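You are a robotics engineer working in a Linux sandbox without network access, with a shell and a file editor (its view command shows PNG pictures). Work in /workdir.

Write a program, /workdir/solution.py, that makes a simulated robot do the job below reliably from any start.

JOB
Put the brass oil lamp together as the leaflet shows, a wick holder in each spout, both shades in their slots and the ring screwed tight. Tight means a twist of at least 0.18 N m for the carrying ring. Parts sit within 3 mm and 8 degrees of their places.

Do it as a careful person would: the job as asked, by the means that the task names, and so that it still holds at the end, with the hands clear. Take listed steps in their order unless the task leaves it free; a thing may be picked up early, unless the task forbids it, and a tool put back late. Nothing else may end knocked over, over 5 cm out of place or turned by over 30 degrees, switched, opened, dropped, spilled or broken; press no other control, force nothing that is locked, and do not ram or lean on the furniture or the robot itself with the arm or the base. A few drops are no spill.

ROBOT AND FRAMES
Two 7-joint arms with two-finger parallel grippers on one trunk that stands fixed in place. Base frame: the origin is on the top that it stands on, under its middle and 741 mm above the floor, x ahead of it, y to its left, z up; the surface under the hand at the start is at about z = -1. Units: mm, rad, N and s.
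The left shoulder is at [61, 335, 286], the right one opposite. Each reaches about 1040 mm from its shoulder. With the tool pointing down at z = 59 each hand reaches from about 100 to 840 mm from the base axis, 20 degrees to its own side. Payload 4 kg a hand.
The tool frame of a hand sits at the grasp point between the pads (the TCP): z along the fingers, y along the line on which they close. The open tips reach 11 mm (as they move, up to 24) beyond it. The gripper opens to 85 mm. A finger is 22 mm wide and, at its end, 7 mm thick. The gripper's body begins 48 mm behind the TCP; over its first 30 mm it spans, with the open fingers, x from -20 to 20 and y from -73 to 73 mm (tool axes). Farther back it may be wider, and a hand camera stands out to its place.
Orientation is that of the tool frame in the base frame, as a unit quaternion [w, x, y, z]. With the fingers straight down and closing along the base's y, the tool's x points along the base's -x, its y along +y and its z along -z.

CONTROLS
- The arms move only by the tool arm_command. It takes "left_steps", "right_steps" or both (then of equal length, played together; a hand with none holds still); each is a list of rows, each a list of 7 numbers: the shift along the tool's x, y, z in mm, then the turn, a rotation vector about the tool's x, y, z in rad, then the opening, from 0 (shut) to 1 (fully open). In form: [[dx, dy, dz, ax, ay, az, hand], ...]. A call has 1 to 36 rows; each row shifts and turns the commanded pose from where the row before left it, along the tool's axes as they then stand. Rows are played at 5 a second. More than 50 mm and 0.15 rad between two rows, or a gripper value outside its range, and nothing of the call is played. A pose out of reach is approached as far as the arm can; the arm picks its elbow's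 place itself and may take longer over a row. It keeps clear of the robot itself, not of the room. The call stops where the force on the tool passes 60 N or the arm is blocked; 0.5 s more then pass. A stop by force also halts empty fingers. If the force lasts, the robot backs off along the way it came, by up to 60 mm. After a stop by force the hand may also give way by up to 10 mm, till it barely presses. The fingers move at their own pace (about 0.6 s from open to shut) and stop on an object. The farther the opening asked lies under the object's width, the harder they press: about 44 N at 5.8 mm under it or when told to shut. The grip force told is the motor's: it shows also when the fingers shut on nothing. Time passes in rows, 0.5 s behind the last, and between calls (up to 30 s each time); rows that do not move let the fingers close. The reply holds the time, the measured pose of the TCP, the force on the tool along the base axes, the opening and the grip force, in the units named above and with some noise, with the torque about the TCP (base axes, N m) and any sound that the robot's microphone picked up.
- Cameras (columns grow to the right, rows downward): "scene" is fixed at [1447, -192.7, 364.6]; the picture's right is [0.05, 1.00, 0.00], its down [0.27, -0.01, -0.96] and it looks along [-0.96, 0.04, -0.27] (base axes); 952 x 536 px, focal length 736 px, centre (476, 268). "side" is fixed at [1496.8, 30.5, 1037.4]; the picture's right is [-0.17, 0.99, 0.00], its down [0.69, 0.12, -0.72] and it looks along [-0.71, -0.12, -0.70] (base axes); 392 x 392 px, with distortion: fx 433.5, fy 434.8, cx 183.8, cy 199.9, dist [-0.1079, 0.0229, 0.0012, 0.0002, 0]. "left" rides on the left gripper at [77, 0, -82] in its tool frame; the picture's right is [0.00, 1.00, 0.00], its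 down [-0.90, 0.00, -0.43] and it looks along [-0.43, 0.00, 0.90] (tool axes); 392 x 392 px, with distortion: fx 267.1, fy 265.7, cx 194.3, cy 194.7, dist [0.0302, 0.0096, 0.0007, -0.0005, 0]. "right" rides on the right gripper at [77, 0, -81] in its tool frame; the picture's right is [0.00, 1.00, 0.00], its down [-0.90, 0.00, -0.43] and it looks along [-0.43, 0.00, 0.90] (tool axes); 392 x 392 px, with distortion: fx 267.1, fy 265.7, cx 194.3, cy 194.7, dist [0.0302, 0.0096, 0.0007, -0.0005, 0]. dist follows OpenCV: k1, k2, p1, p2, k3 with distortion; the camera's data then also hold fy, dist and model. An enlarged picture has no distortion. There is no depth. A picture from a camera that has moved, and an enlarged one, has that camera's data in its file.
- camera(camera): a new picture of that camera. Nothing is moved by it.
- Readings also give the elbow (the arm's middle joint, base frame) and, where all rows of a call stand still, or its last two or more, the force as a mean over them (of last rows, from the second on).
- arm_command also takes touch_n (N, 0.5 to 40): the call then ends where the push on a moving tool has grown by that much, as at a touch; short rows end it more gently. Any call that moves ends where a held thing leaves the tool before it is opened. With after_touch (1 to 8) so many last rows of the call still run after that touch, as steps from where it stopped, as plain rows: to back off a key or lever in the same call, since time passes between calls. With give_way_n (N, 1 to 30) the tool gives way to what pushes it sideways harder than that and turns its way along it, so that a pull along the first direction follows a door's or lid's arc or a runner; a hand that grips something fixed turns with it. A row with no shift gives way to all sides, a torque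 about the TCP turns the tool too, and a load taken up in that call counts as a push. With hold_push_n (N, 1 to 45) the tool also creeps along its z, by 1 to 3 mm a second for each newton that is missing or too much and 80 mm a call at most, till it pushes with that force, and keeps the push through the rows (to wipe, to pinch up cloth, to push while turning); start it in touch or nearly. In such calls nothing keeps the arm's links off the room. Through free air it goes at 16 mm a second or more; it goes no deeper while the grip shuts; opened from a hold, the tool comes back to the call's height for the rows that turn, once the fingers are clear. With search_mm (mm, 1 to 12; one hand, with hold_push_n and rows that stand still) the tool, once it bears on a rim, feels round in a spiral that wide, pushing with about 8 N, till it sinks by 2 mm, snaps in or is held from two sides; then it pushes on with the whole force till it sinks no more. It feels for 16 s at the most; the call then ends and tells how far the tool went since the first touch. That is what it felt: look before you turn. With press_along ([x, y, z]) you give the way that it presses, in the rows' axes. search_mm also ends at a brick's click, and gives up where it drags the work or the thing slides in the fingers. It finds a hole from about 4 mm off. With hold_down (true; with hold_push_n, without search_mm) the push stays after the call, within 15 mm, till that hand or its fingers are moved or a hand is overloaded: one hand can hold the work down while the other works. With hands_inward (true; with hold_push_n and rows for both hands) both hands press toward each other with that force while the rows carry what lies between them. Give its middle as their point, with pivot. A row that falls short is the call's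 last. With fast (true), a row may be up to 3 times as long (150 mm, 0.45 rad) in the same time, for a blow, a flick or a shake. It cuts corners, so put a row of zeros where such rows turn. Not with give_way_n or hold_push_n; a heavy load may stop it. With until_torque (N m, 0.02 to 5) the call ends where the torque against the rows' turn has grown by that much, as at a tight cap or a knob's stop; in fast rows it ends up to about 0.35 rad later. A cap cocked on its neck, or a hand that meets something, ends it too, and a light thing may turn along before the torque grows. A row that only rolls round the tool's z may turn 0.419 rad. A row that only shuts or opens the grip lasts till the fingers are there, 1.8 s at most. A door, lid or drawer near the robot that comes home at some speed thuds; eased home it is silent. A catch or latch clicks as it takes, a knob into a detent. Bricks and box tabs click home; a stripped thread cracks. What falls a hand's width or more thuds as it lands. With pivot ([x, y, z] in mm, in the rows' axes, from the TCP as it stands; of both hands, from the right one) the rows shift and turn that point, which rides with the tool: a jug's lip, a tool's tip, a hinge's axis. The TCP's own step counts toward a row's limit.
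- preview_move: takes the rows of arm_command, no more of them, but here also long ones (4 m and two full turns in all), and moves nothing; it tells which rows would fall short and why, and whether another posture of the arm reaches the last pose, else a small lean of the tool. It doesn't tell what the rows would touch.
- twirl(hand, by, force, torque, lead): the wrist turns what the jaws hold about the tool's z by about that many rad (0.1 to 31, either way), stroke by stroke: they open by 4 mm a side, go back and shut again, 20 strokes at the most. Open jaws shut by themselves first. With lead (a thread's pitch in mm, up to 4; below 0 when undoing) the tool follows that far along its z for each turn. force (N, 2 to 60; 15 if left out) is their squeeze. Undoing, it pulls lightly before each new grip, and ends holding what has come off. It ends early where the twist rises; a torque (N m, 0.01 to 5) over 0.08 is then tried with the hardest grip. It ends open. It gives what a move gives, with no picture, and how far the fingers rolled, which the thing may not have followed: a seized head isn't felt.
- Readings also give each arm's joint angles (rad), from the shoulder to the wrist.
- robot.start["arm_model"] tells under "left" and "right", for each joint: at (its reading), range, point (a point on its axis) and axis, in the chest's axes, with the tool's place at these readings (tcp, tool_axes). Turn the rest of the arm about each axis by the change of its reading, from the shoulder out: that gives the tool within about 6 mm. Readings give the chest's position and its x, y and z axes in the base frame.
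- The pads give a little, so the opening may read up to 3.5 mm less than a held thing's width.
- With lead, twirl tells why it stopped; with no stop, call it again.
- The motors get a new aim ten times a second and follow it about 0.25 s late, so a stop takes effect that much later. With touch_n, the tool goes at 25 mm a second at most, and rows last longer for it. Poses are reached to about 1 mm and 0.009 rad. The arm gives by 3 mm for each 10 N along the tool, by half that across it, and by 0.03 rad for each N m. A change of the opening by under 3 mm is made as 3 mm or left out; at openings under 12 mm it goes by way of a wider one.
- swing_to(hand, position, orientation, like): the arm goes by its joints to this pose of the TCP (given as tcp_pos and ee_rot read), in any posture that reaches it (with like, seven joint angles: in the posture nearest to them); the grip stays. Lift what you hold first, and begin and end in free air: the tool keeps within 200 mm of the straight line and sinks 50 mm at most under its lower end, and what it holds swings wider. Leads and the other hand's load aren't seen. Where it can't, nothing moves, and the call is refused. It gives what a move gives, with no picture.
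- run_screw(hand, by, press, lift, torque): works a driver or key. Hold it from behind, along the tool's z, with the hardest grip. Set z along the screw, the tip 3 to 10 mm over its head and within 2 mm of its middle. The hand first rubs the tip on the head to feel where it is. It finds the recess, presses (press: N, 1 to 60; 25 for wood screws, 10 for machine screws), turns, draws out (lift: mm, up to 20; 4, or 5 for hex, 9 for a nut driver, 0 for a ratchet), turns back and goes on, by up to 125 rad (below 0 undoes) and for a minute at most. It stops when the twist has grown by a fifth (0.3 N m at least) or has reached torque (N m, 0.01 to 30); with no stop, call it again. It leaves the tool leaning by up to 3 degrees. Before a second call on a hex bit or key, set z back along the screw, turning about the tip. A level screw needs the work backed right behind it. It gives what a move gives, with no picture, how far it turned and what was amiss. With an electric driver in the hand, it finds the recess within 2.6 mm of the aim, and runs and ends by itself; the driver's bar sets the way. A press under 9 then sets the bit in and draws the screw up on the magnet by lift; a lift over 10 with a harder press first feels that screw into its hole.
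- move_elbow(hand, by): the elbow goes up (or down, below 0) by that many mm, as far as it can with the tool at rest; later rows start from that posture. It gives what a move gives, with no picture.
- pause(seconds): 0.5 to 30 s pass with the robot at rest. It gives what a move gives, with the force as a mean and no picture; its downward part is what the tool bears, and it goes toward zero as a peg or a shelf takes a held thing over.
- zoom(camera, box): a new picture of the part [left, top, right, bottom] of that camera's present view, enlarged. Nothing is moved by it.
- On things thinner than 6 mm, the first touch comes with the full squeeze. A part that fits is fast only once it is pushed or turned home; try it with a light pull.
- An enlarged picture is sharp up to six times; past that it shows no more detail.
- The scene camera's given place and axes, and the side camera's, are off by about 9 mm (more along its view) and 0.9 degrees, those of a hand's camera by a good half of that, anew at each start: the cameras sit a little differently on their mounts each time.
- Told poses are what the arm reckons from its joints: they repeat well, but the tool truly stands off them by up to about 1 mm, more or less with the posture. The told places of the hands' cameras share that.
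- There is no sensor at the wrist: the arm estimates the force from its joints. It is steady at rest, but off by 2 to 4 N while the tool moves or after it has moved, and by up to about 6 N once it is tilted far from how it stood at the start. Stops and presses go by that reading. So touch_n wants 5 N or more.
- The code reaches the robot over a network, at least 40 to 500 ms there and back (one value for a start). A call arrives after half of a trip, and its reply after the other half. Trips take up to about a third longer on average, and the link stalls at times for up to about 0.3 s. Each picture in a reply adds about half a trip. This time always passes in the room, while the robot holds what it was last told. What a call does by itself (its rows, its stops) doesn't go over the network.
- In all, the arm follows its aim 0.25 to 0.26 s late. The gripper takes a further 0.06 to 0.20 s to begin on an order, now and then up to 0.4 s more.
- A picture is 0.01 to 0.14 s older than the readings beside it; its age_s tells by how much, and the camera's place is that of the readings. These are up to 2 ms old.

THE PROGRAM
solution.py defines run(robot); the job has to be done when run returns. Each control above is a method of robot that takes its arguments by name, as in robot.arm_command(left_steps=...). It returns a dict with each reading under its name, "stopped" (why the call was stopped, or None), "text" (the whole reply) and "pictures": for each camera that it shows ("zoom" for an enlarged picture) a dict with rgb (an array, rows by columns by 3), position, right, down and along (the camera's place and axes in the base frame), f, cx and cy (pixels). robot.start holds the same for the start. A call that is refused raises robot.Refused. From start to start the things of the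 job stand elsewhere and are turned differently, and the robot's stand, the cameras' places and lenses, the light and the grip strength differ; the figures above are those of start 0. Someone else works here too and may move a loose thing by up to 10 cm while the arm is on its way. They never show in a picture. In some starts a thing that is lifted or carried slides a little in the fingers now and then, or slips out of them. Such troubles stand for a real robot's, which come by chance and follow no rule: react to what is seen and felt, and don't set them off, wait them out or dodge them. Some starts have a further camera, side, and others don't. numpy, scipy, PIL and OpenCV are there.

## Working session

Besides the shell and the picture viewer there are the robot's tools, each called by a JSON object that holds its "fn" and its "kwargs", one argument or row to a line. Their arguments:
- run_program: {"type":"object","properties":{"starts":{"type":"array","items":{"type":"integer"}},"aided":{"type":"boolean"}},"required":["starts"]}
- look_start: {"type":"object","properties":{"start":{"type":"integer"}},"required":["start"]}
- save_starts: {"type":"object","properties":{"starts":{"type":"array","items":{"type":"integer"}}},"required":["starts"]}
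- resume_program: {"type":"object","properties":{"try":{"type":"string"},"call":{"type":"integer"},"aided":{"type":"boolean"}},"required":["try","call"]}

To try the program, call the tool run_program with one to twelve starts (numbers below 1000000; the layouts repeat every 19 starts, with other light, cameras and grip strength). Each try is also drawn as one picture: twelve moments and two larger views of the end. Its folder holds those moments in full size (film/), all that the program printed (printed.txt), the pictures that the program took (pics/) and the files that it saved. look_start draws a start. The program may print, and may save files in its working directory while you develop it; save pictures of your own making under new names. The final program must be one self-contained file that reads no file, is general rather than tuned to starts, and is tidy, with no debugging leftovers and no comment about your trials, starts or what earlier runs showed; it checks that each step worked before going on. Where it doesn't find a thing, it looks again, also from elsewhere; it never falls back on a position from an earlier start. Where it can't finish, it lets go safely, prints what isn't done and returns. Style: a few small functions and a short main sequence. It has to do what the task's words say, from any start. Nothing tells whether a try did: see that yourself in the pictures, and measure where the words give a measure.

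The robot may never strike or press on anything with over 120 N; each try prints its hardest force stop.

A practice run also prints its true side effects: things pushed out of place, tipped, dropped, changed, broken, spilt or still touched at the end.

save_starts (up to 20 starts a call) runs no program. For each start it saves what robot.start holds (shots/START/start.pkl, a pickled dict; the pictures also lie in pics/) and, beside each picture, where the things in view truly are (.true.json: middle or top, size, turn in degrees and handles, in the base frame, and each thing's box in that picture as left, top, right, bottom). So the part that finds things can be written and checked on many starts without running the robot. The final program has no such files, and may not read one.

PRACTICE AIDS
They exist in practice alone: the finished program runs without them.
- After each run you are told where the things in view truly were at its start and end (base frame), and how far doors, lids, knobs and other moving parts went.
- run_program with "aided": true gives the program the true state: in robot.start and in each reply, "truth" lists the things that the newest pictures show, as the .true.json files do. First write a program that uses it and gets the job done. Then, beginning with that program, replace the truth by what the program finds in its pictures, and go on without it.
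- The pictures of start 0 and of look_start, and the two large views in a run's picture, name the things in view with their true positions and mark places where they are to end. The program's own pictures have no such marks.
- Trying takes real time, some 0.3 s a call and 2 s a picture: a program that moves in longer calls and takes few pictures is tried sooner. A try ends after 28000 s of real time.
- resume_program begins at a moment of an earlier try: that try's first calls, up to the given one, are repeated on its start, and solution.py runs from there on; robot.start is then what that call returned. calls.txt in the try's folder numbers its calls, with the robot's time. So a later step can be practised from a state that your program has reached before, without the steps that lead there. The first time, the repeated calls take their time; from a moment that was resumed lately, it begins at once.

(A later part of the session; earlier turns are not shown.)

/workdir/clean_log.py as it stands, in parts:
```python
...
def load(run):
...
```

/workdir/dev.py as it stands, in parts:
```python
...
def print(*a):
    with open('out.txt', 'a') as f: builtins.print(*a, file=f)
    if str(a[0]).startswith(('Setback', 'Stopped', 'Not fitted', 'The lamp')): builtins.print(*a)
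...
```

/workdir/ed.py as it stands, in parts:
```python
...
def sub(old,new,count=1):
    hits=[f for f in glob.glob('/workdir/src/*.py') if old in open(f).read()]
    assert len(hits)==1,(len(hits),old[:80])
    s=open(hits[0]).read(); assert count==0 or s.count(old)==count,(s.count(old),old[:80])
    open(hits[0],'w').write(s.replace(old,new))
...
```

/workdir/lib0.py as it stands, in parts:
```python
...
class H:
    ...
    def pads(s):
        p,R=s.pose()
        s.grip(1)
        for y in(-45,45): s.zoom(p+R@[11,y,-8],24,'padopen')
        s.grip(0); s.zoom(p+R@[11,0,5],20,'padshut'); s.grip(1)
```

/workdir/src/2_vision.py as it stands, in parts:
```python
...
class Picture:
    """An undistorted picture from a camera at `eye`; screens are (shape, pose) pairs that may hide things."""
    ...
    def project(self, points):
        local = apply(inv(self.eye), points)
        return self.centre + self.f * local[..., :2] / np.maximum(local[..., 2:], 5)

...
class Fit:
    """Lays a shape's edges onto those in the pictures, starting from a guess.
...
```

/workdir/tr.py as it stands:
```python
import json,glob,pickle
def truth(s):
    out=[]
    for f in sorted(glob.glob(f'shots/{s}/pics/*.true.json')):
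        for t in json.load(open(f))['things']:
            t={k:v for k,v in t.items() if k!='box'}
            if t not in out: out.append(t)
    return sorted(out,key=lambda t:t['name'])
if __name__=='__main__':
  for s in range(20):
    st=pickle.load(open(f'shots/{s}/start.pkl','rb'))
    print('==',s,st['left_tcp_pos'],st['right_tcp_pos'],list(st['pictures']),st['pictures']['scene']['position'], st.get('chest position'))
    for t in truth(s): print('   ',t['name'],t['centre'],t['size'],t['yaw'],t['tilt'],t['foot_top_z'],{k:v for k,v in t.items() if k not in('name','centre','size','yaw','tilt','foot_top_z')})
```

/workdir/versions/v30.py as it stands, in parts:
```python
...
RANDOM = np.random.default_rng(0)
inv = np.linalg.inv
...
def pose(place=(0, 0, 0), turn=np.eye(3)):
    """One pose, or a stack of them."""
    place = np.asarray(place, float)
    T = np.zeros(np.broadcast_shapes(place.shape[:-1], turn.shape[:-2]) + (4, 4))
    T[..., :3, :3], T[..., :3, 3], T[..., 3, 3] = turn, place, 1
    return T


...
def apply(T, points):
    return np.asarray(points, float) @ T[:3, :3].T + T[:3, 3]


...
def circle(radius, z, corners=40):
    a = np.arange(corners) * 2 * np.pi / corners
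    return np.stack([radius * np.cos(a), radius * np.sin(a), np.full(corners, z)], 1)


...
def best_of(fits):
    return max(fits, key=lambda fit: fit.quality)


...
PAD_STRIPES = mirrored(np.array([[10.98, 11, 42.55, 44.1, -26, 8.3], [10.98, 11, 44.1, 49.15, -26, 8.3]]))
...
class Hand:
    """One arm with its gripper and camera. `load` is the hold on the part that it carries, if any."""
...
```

View /tmp/m.png

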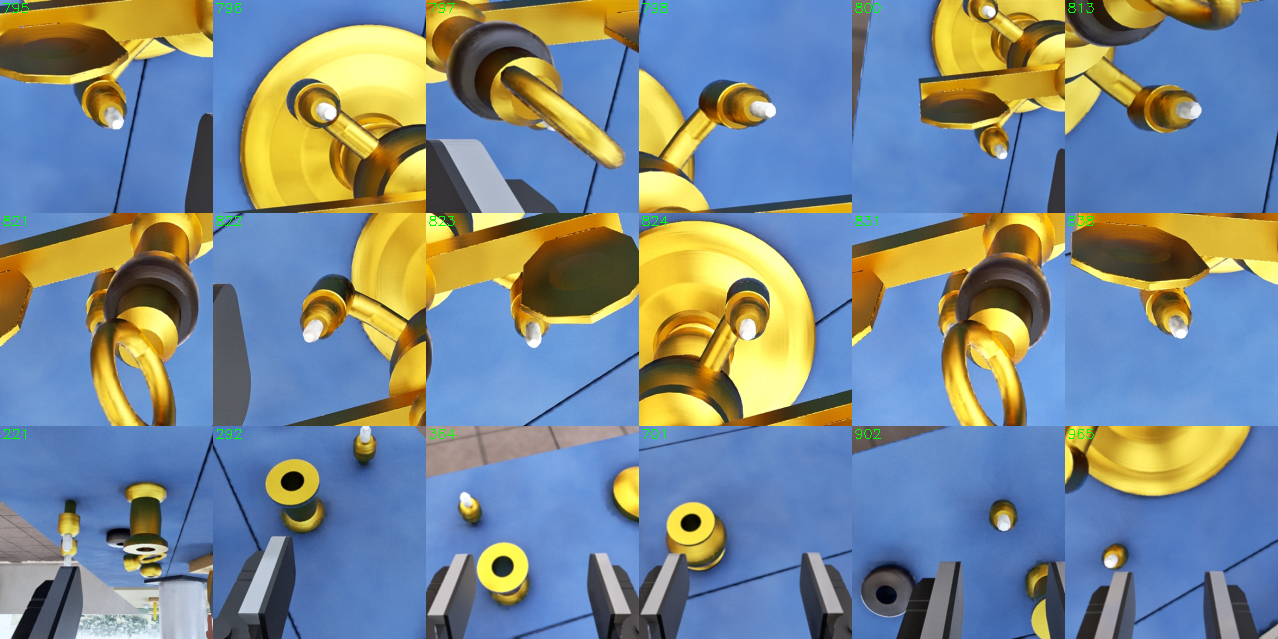

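```bash
cd /workdir; cat > c160.py <<'EOF'
import sys, pickle, cv2, warnings, time
warnings.simplefilter('ignore')
import clean_log
from v30 import *
np.set_printoptions(precision=2, suppress=True)
L = {l['call']: l for l in clean_log.load('055_start160')[0]}
st = pickle.load(open('shots/1000/start.pkl', 'rb'))
class R: start = st
told = Hand(R, 'right').mount
def pics(calls, mount): return [Picture(dict(L[c], rgb=cv2.imread(L[c]['file'])[..., ::-1]), mount) for c in calls]
ims = []
for calls in ((9, 10), (13, 14), (17, 18)):
    P = pics(calls, told); t = time.time()
    fits = [Fit(PAD_STRIPES, pose(RANDOM.uniform(-14, 14, 3)), P, (2, 2, 2, .3, .3, .3)) for _ in range(200)]
    fits.sort(key=lambda f: -f.quality)
    print(round(time.time() - t), [(round(f.quality, 2), f.pose[:3, 3].round(1).tolist()) for f in fits[:5]])
    for p, c in zip(P, calls):
        im = cv2.imread(L[c]['file'])
        for T, col in ((pose(), (0, 0, 255)), (fits[0].pose, (0, 255, 0))):
            for u in p.project(apply(T, PAD_STRIPES.corners)): cv2.circle(im, tuple(int(v) for v in u), 2, col, -1)
        ims.append(cv2.resize(im, (320, 320)))
cv2.imwrite('/tmp/m.png', np.hstack(ims[:4]))
EOF
python c160.py | sed 's/np.float64//g'; grep -n "class Fit" -A62 src/2_vision.py
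```

```text
19 [((0.99), [6.1, 4.3, -11.7]), ((0.99), [6.1, 4.3, -11.7]), ((0.99), [6.1, 4.3, -11.7]), ((0.99), [6.1, 4.3, -11.7]), ((0.69), [6.1, 4.3, -6.5])]
18 [((0.96), [6.1, 4.3, -11.7]), ((0.96), [6.1, 4.3, -11.7]), ((0.96), [6.1, 4.3, -11.7]), ((0.96), [6.1, 4.3, -11.7]), ((0.95), [6.1, 4.3, -11.7])]
18 [((0.98), [6.1, 4.3, -11.7]), ((0.9), [7.1, 4.8, -12.1]), ((0.9), [5.1, 3.6, -10.7]), ((0.89), [5.1, 3.6, -10.7]), ((0.88), [8.0, 5.5, -14.0])]
136:class Fit:
137-    """Lays a shape's edges onto those in the pictures, starting from a guess.
138-
139-    `spread` tells how far the guess may be off along and about `axes`.
140-    The result is `pose`, and `quality`: the share of the edges that were found there.
141-    """
142-
143-    def __init__(self, shape, guess, pictures, spread, axes=np.eye(3)):
144-        self.shape, self.guess, self.pictures = shape, guess, pictures
145-        self.frame, self.spread = pose(apply(guess, shape.middle), axes), np.array(spread, float)
146-        self.change, self.quality = np.zeros(6), 0.0
147-        for width in (1.0, 0.3, 0.1):
148-            self.search(width)
149-        for reach in (4, 3, 2.5, 2.5, 2.5):
150-            self.snap(reach)
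151-        self.pose = self.motion(self.change) @ guess
152-
153-    def motion(self, change):
154-        shift, turn = np.split(change * self.spread, 2)
155-        return self.frame @ pose(shift, Rotation.from_rotvec(turn, degrees=True).as_matrix()) @ inv(self.frame)
156-
157-    def edges(self):
158-        """For each picture: edge pixels, their normals, how they move with the pose, and how rare each normal is."""
159-        now = self.motion(self.change)
160-        nudges = [self.motion(self.change + step) @ inv(now) for step in np.eye(6) * 0.01]
161-        for picture in self.pictures:
162-            points, normals = outline(picture, self.shape, now @ self.guess, picture.screens)
163-            if len(points) >= 10:
164-                pixels = picture.project(points)
165-                flow = np.stack([picture.project(apply(nudge, points)) - pixels for nudge in nudges], 2) / 0.01
166-                rarity = 1 / (0.05 + ((normals @ (normals.T @ normals)) * normals).sum(1) / len(normals))
167-                yield picture, pixels, normals, flow, rarity / rarity.mean()
168-
169-    def search(self, width):
170-        trials = RANDOM.normal(size=(1200, 6)) * width * np.linspace(0, 1, 1200)[:, None] ** 0.3
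171-        scores = np.zeros(len(trials))
172-        for picture, pixels, normals, flow, rarity in self.edges():
173-            some = slice(None, None, 1 + len(pixels) // 250)
174-            (nx, ny), flow = normals[some].T, flow[some]
175-            field = picture.edge_field(np.clip(0.12 * width * np.sqrt((flow ** 2).sum((1, 2)).mean()), 0.8, 7))
176-            moved = pixels[some] + (trials @ flow.reshape(-1, 6).T).reshape(len(trials), -1, 2)
177-            scores += (sample(field, moved) * np.stack([nx * nx - ny * ny, 2 * nx * ny], 1)).sum(2) @ rarity[some]
178-        self.change += trials[np.argmax(scores * (1 - 0.006 * ((self.change + trials) ** 2).sum(1)))]
179-
180-    def snap(self, reach):
181-        system, pull, found = np.eye(6), -self.change, [[0.0]]
182-        for picture, pixels, normals, flow, rarity in self.edges():
183-            offsets, clear = edge_offsets(picture, pixels, normals, reach)
184-            rows = np.einsum("nk,nkd->nd", normals, flow)
185-            weights = 0.3 * rarity * clear / (1 + (3 * offsets / reach) ** 2)
186-            system, pull = system + rows.T * weights @ rows, pull + rows.T @ (weights * offsets)
187-            found.append(rarity * clear * (abs(offsets) < 1.6))
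188-        self.change += np.linalg.solve(system, pull)
189-        self.quality = np.concatenate(found).mean()
190-
191-
192-def best_of(fits):
193-    return max(fits, key=lambda fit: fit.quality)
194-
195-
196-def grown(mask, by):
197-    return cv2.distanceTransform((~mask).astype(np.uint8), cv2.DIST_L2, 5) <= by
198-
```

View /tmp/m.png

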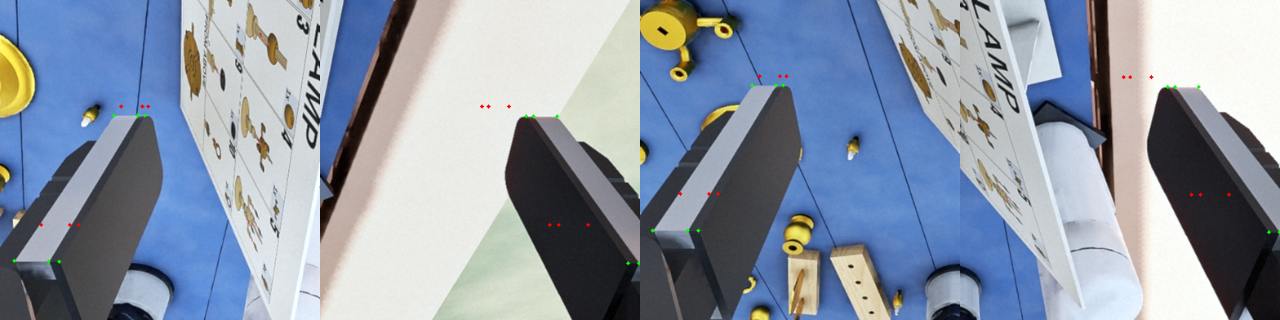

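```bash
cd /workdir && cmp solution.py versions/v30.py && echo same && wc solution.py && grep -n "def calibrate" -A75 src/3_hand.py && cat c160.py
```

```text
same
 1862 10773 87778 solution.py
209:    def calibrate(self):
210-        """Finds how the camera really sits, from the stripes on the open pads."""
211-        pictures = [self.picture(apply(self.at, (11, y, -11)), 33) for y in (-46, 46)]
212-        for picture in pictures:
213-            picture.eye, picture.screens = self.mount, []
214-        best = Fit(PAD_STRIPES, pose(), pictures, (4, 4, 4, 0.3, 0.3, 0.3))
215-        for scatter in (5, 2) * 12:
216-            guess = pose(best.pose[:3, 3] + scatter * RANDOM.normal(size=3))
217-            best = best_of([best, Fit(PAD_STRIPES, guess, pictures, (2, 2, 2, 0.3, 0.3, 0.3))])
218-        self.mount = inv(best.pose) @ self.mount
219-        return best.quality > 0.85
220-
221-
222-def held_part(hand):
223-    return Part(hand.load.kind, hand.at @ inv(hand.load.tool))
224-
225-
226-def picture_past_load(hand, point=None, radius=0):
227-    picture = hand.picture(point, radius)
228-    if hand.load:
229-        picture.screens.append(held_part(hand).solid)
230-    return picture
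import sys, pickle, cv2, warnings, time
warnings.simplefilter('ignore')
import clean_log
from v30 import *
np.set_printoptions(precision=2, suppress=True)
L = {l['call']: l for l in clean_log.load('055_start160')[0]}
st = pickle.load(open('shots/1000/start.pkl', 'rb'))
class R: start = st
told = Hand(R, 'right').mount
def pics(calls, mount): return [Picture(dict(L[c], rgb=cv2.imread(L[c]['file'])[..., ::-1]), mount) for c in calls]
ims = []
for calls in ((9, 10), (13, 14), (17, 18)):
    P = pics(calls, told); t = time.time()
    fits = [Fit(PAD_STRIPES, pose(RANDOM.uniform(-14, 14, 3)), P, (2, 2, 2, .3, .3, .3)) for _ in range(200)]
    fits.sort(key=lambda f: -f.quality)
    print(round(time.time() - t), [(round(f.quality, 2), f.pose[:3, 3].round(1).tolist()) for f in fits[:5]])
    for p, c in zip(P, calls):
        im = cv2.imread(L[c]['file'])
        for T, col in ((pose(), (0, 0, 255)), (fits[0].pose, (0, 255, 0))):
            for u in p.project(apply(T, PAD_STRIPES.corners)): cv2.circle(im, tuple(int(v) for v in u), 2, col, -1)
        ims.append(cv2.resize(im, (320, 320)))
cv2.imwrite('/tmp/m.png', np.hstack(ims[:4]))
```

```bash
cd /workdir && cmp solution.py versions/v30.py && echo same && grep -n "calibrate" -B8 -A10 src/[!3]*.py; grep -n "mount" src/*.py; grep -n "^class Fit" -A70 src/*.py; grep -n "def best_of" -A8 src/*.py; cat ed.py
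```

```text
same
src/5_job.py-45-def park(bench, hand):
src/5_job.py-46-    if not hand.is_parked():
src/5_job.py-47-        rise(bench, hand)
src/5_job.py-48-        if not hand.swing(hand.rest):
src/5_job.py-49-            travel(bench, hand, hand.rest)
src/5_job.py-50-
src/5_job.py-51-
src/5_job.py-52-def wake(hand):
src/5_job.py:53:    """Brings a hand to its resting place and calibrates its camera."""
src/5_job.py-54-    for inward in (0, 40, 80):
src/5_job.py-55-        top = shifted(hand.at, (-inward, 0, SAFE_HEIGHT - hand.at[2, 3]))
src/5_job.py-56-        if hand.can_go(top) and hand.go(top):
src/5_job.py-57-            break
src/5_job.py-58-    if not hand.swing(hand.rest):
src/5_job.py-59-        hand.move(hand.rest)
src/5_job.py-60-    for spin in (25, -50, 25):
src/5_job.py:61:        if hand.calibrate():
src/5_job.py-62-            break
src/5_job.py-63-        hand.move(hand.at @ turned("z", spin))
src/5_job.py-64-
src/5_job.py-65-
src/5_job.py-66-def survey(bench, hands, scatter):
src/5_job.py-67-    """Looks over the whole table; with scatter, from other places than the last time."""
src/5_job.py-68-    for hand, other in (hands, hands[::-1]):
src/5_job.py-69-        park(bench, other)
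src/5_job.py-70-        park(bench, hand)
src/5_job.py-71-        hand.opening = FULL_OPENING
src/3_hand.py:36:                     [0, 75, -46, 46, -165, -110, 10],  # camera mount
src/3_hand.py:78:        self.mount = inv(self.at) @ pose(self.lens["position"], axes.as_matrix())
src/3_hand.py:200:        whole = Picture(self.lens, self.at @ self.mount)
src/3_hand.py:213:            picture.eye, picture.screens = self.mount, []
src/3_hand.py:218:        self.mount = inv(best.pose) @ self.mount
src/4_bench.py:304:        hidden = room.obstruction((approach(T)[0] @ hand.mount)[:3, 3], part)
src/5_job.py:164:    eye = apply(inv(bench.goal(seat)), (hand.at @ hand.mount)[:3, 3])
src/5_job.py:314:        part, eye = Part(hold.kind, T @ inv(hold.tool)), (T @ hand.mount)[:3, 3]
src/2_vision.py:136:class Fit:
src/2_vision.py-137-    """Lays a shape's edges onto those in the pictures, starting from a guess.
src/2_vision.py-138-
src/2_vision.py-139-    `spread` tells how far the guess may be off along and about `axes`.
src/2_vision.py-140-    The result is `pose`, and `quality`: the share of the edges that were found there.
src/2_vision.py-141-    """
src/2_vision.py-142-
src/2_vision.py-143-    def __init__(self, shape, guess, pictures, spread, axes=np.eye(3)):
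src/2_vision.py-144-        self.shape, self.guess, self.pictures = shape, guess, pictures
src/2_vision.py-145-        self.frame, self.spread = pose(apply(guess, shape.middle), axes), np.array(spread, float)
src/2_vision.py-146-        self.change, self.quality = np.zeros(6), 0.0
src/2_vision.py-147-        for width in (1.0, 0.3, 0.1):
src/2_vision.py-148-            self.search(width)
src/2_vision.py-149-        for reach in (4, 3, 2.5, 2.5, 2.5):
src/2_vision.py-150-            self.snap(reach)
src/2_vision.py-151-        self.pose = self.motion(self.change) @ guess
src/2_vision.py-152-
src/2_vision.py-153-    def motion(self, change):
src/2_vision.py-154-        shift, turn = np.split(change * self.spread, 2)
src/2_vision.py-155-        return self.frame @ pose(shift, Rotation.from_rotvec(turn, degrees=True).as_matrix()) @ inv(self.frame)
src/2_vision.py-156-
src/2_vision.py-157-    def edges(self):
src/2_vision.py-158-        """For each picture: edge pixels, their normals, how they move with the pose, and how rare each normal is."""
src/2_vision.py-159-        now = self.motion(self.change)
src/2_vision.py-160-        nudges = [self.motion(self.change + step) @ inv(now) for step in np.eye(6) * 0.01]
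src/2_vision.py-161-        for picture in self.pictures:
src/2_vision.py-162-            points, normals = outline(picture, self.shape, now @ self.guess, picture.screens)
src/2_vision.py-163-            if len(points) >= 10:
src/2_vision.py-164-                pixels = picture.project(points)
src/2_vision.py-165-                flow = np.stack([picture.project(apply(nudge, points)) - pixels for nudge in nudges], 2) / 0.01
src/2_vision.py-166-                rarity = 1 / (0.05 + ((normals @ (normals.T @ normals)) * normals).sum(1) / len(normals))
src/2_vision.py-167-                yield picture, pixels, normals, flow, rarity / rarity.mean()
src/2_vision.py-168-
src/2_vision.py-169-    def search(self, width):
src/2_vision.py-170-        trials = RANDOM.normal(size=(1200, 6)) * width * np.linspace(0, 1, 1200)[:, None] ** 0.3
src/2_vision.py-171-        scores = np.zeros(len(trials))
src/2_vision.py-172-        for picture, pixels, normals, flow, rarity in self.edges():
src/2_vision.py-173-            some = slice(None, None, 1 + len(pixels) // 250)
src/2_vision.py-174-            (nx, ny), flow = normals[some].T, flow[some]
src/2_vision.py-175-            field = picture.edge_field(np.clip(0.12 * width * np.sqrt((flow ** 2).sum((1, 2)).mean()), 0.8, 7))
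src/2_vision.py-176-            moved = pixels[some] + (trials @ flow.reshape(-1, 6).T).reshape(len(trials), -1, 2)
src/2_vision.py-177-            scores += (sample(field, moved) * np.stack([nx * nx - ny * ny, 2 * nx * ny], 1)).sum(2) @ rarity[some]
src/2_vision.py-178-        self.change += trials[np.argmax(scores * (1 - 0.006 * ((self.change + trials) ** 2).sum(1)))]
src/2_vision.py-179-
src/2_vision.py-180-    def snap(self, reach):
src/2_vision.py-181-        system, pull, found = np.eye(6), -self.change, [[0.0]]
src/2_vision.py-182-        for picture, pixels, normals, flow, rarity in self.edges():
src/2_vision.py-183-            offsets, clear = edge_offsets(picture, pixels, normals, reach)
src/2_vision.py-184-            rows = np.einsum("nk,nkd->nd", normals, flow)
src/2_vision.py-185-            weights = 0.3 * rarity * clear / (1 + (3 * offsets / reach) ** 2)
src/2_vision.py-186-            system, pull = system + rows.T * weights @ rows, pull + rows.T @ (weights * offsets)
src/2_vision.py-187-            found.append(rarity * clear * (abs(offsets) < 1.6))
src/2_vision.py-188-        self.change += np.linalg.solve(system, pull)
src/2_vision.py-189-        self.quality = np.concatenate(found).mean()
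src/2_vision.py-190-
src/2_vision.py-191-
src/2_vision.py-192-def best_of(fits):
src/2_vision.py-193-    return max(fits, key=lambda fit: fit.quality)
src/2_vision.py-194-
src/2_vision.py-195-
src/2_vision.py-196-def grown(mask, by):
src/2_vision.py-197-    return cv2.distanceTransform((~mask).astype(np.uint8), cv2.DIST_L2, 5) <= by
src/2_vision.py-198-
src/2_vision.py-199-
src/2_vision.py-200-def opened(mask, by):
src/2_vision.py-201-    return grown(~grown(~mask, by), by)
src/2_vision.py-202-
src/2_vision.py-203-
src/2_vision.py-204-def patches(mask, least):
src/2_vision.py-205-    """The connected patches of a mask that have at least so many pixels, the largest first."""
src/2_vision.py-206-    labels, _ = ndimage.label(mask)
src/2_vision.py:192:def best_of(fits):
src/2_vision.py-193-    return max(fits, key=lambda fit: fit.quality)
src/2_vision.py-194-
src/2_vision.py-195-
src/2_vision.py-196-def grown(mask, by):
src/2_vision.py-197-    return cv2.distanceTransform((~mask).astype(np.uint8), cv2.DIST_L2, 5) <= by
src/2_vision.py-198-
src/2_vision.py-199-
src/2_vision.py-200-def opened(mask, by):
import glob
def sub(old,new,count=1):
    hits=[f for f in glob.glob('/workdir/src/*.py') if old in open(f).read()]
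    assert len(hits)==1,(len(hits),old[:80])
    s=open(hits[0]).read(); assert count==0 or s.count(old)==count,(s.count(old),old[:80])
    open(hits[0],'w').write(s.replace(old,new))
def between(a,b,new):
    hits=[f for f in glob.glob('/workdir/src/*.py') if a in open(f).read()]
    assert len(hits)==1,(len(hits),a)
    s=open(hits[0]).read(); assert s.count(a)==1,a; i=s.index(a); j=s.index(b,i+1) if b else len(s)
    open(hits[0],'w').write(s[:i]+new+s[j:])
```

```bash
cd /workdir && python - <<'E'
from ed import sub
sub('''        best = Fit(PAD_STRIPES, pose(), pictures, (4, 4, 4, 0.3, 0.3, 0.3))
        for scatter in (5, 2) * 12:
            guess = pose(best.pose[:3, 3] + scatter * RANDOM.normal(size=3))
            best = best_of([best, Fit(PAD_STRIPES, guess, pictures, (2, 2, 2, 0.3, 0.3, 0.3))])
        self.mount = inv(best.pose) @ self.mount
        return best.quality > 0.85

''','''        pads = fit_pads(pictures)
        self.mount = inv(pads.pose) @ self.mount
        return pads.quality > 0.85


def fit_pads(pictures):
    """Seeks the stripes near their told place, and farther off for as long as they fit badly."""
    def fit_from(shift):
        return Fit(PAD_STRIPES, pose(shift), pictures, (2, 2, 2, 0.3, 0.3, 0.3))

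    best = Fit(PAD_STRIPES, pose(), pictures, (4, 4, 4, 0.3, 0.3, 0.3))
    for far_guesses in (0, 50, 100, 150, 200):
        best = best_of([best] + [fit_from(shift) for shift in RANDOM.uniform(-16, 16, (far_guesses, 3))])
        for scatter in (5, 2) * 12:
            best = best_of([best, fit_from(best.pose[:3, 3] + scatter * RANDOM.normal(size=3))])
        if best.quality > 0.85:
            break
    return best

''')
E
cat src/*.py > versions/v31.py; diff versions/v30.py versions/v31.py | head -50
cat > c160b.py <<'E'
import sys, pickle, cv2, warnings, time
warnings.simplefilter('ignore')
import clean_log
import v31
from v31 import *
v31.RANDOM = np.random.default_rng(int(sys.argv[1]))
L = {l['call']: l for l in clean_log.load('055_start160')[0]}
st = pickle.load(open('shots/1000/start.pkl', 'rb'))
class R: start = st
told = Hand(R, 'right').mount
P = [Picture(dict(L[c], rgb=cv2.imread(L[c]['file'])[..., ::-1]), told) for c in (9, 10)]
for k in range(2):
    t = time.time(); f = fit_pads(P)
    print(sys.argv[1], round(time.time() - t), round(f.quality, 2), f.pose[:3, 3].round(1), flush=True)
E
nproc; for s in 1 2 3 4; do OMP_NUM_THREADS=1 timeout 120 python c160b.py $s & done; wait
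```

```text
879c879,891
<         best = Fit(PAD_STRIPES, pose(), pictures, (4, 4, 4, 0.3, 0.3, 0.3))
---
>         pads = fit_pads(pictures)
>         self.mount = inv(pads.pose) @ self.mount
>         return pads.quality > 0.85
> 
> 
> def fit_pads(pictures):
>     """Seeks the stripes near their told place, and farther off for as long as they fit badly."""
>     def fit_from(shift):
>         return Fit(PAD_STRIPES, pose(shift), pictures, (2, 2, 2, 0.3, 0.3, 0.3))
> 
>     best = Fit(PAD_STRIPES, pose(), pictures, (4, 4, 4, 0.3, 0.3, 0.3))
>     for far_guesses in (0, 50, 100, 150, 200):
>         best = best_of([best] + [fit_from(shift) for shift in RANDOM.uniform(-16, 16, (far_guesses, 3))])
881,884c893,896
<             guess = pose(best.pose[:3, 3] + scatter * RANDOM.normal(size=3))
<             best = best_of([best, Fit(PAD_STRIPES, guess, pictures, (2, 2, 2, 0.3, 0.3, 0.3))])
<         self.mount = inv(best.pose) @ self.mount
<         return best.quality > 0.85
---
>             best = best_of([best, fit_from(best.pose[:3, 3] + scatter * RANDOM.normal(size=3))])
>         if best.quality > 0.85:
>             break
>     return best
2
1 5 0.99 [  6.1   4.3 -11.7]
3 5 0.99 [  6.1   4.3 -11.7]
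2 5 0.99 [  6.1   4.3 -11.7]
4 6 0.99 [  6.1   4.3 -11.7]
4 3 0.99 [  6.1   4.3 -11.7]
1 5 0.99 [  6.1   4.3 -11.7]
3 5 0.99 [  6.1   4.3 -11.7]
2 5 0.99 [  6.1   4.3 -11.7]
```

```bash
cd /workdir && cat > c160c.py <<'E'
import sys, pickle, cv2, warnings, time
warnings.simplefilter('ignore')
import clean_log
import v31
from v31 import *
v31.RANDOM = np.random.default_rng(int(sys.argv[1]))
L = {l['call']: l for l in clean_log.load('055_start160')[0]}
st = pickle.load(open('shots/1000/start.pkl', 'rb'))
class R: start = st
told = Hand(R, 'right').mount
P = [Picture(dict(L[c], rgb=cv2.imread(L[c]['file'])[..., ::-1]), told) for c in (9, 10)]
made = []
class Counted(Fit):
    def __init__(self, *a, **k):
        super().__init__(*a, **k); made.append(self)
v31.Fit = Counted
t = time.time(); n = 0
while time.time() - t < 70:
    made.clear(); f = fit_pads(P); n += 1
    first = best_of(made[:25])
    if len(made) > 25 or f.quality < .95:
        print('narrow', round(first.quality, 2), first.pose[:3, 3].round(1), '-> wide', len(made), round(f.quality, 2), f.pose[:3, 3].round(1), flush=True)
print('searches', n)
E
for s in 11 12; do OMP_NUM_THREADS=1 timeout 150 python c160c.py $s & done; wait
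```

```text
narrow 0.46 [-5.1 -3.1 -3.5] -> wide 99 0.99 [  6.1   4.3 -11.7]
narrow 0.46 [-5.1 -3.1 -3.5] -> wide 99 0.99 [  6.1   4.3 -11.7]
narrow 0.74 [ 6.1  4.2 -7.7] -> wide 99 0.99 [  6.1   4.3 -11.7]
searches 28
narrow 0.46 [-5.1 -3.2 -3.3] -> wide 99 0.99 [  6.1   4.3 -11.7]
searches 25
```

```bash
cd /workdir && cp versions/v31.py solution.py && python -c "import solution; print(solution.run)" && awk 'length>120' solution.py | wc -l && (timeout 60 python mock.py 1005 2>&1 | tail -8); grep -nE "open\(|pickle|imwrite|truth" solution.py
```

```text
<function run at 0x7f70a2f29080>
0
```

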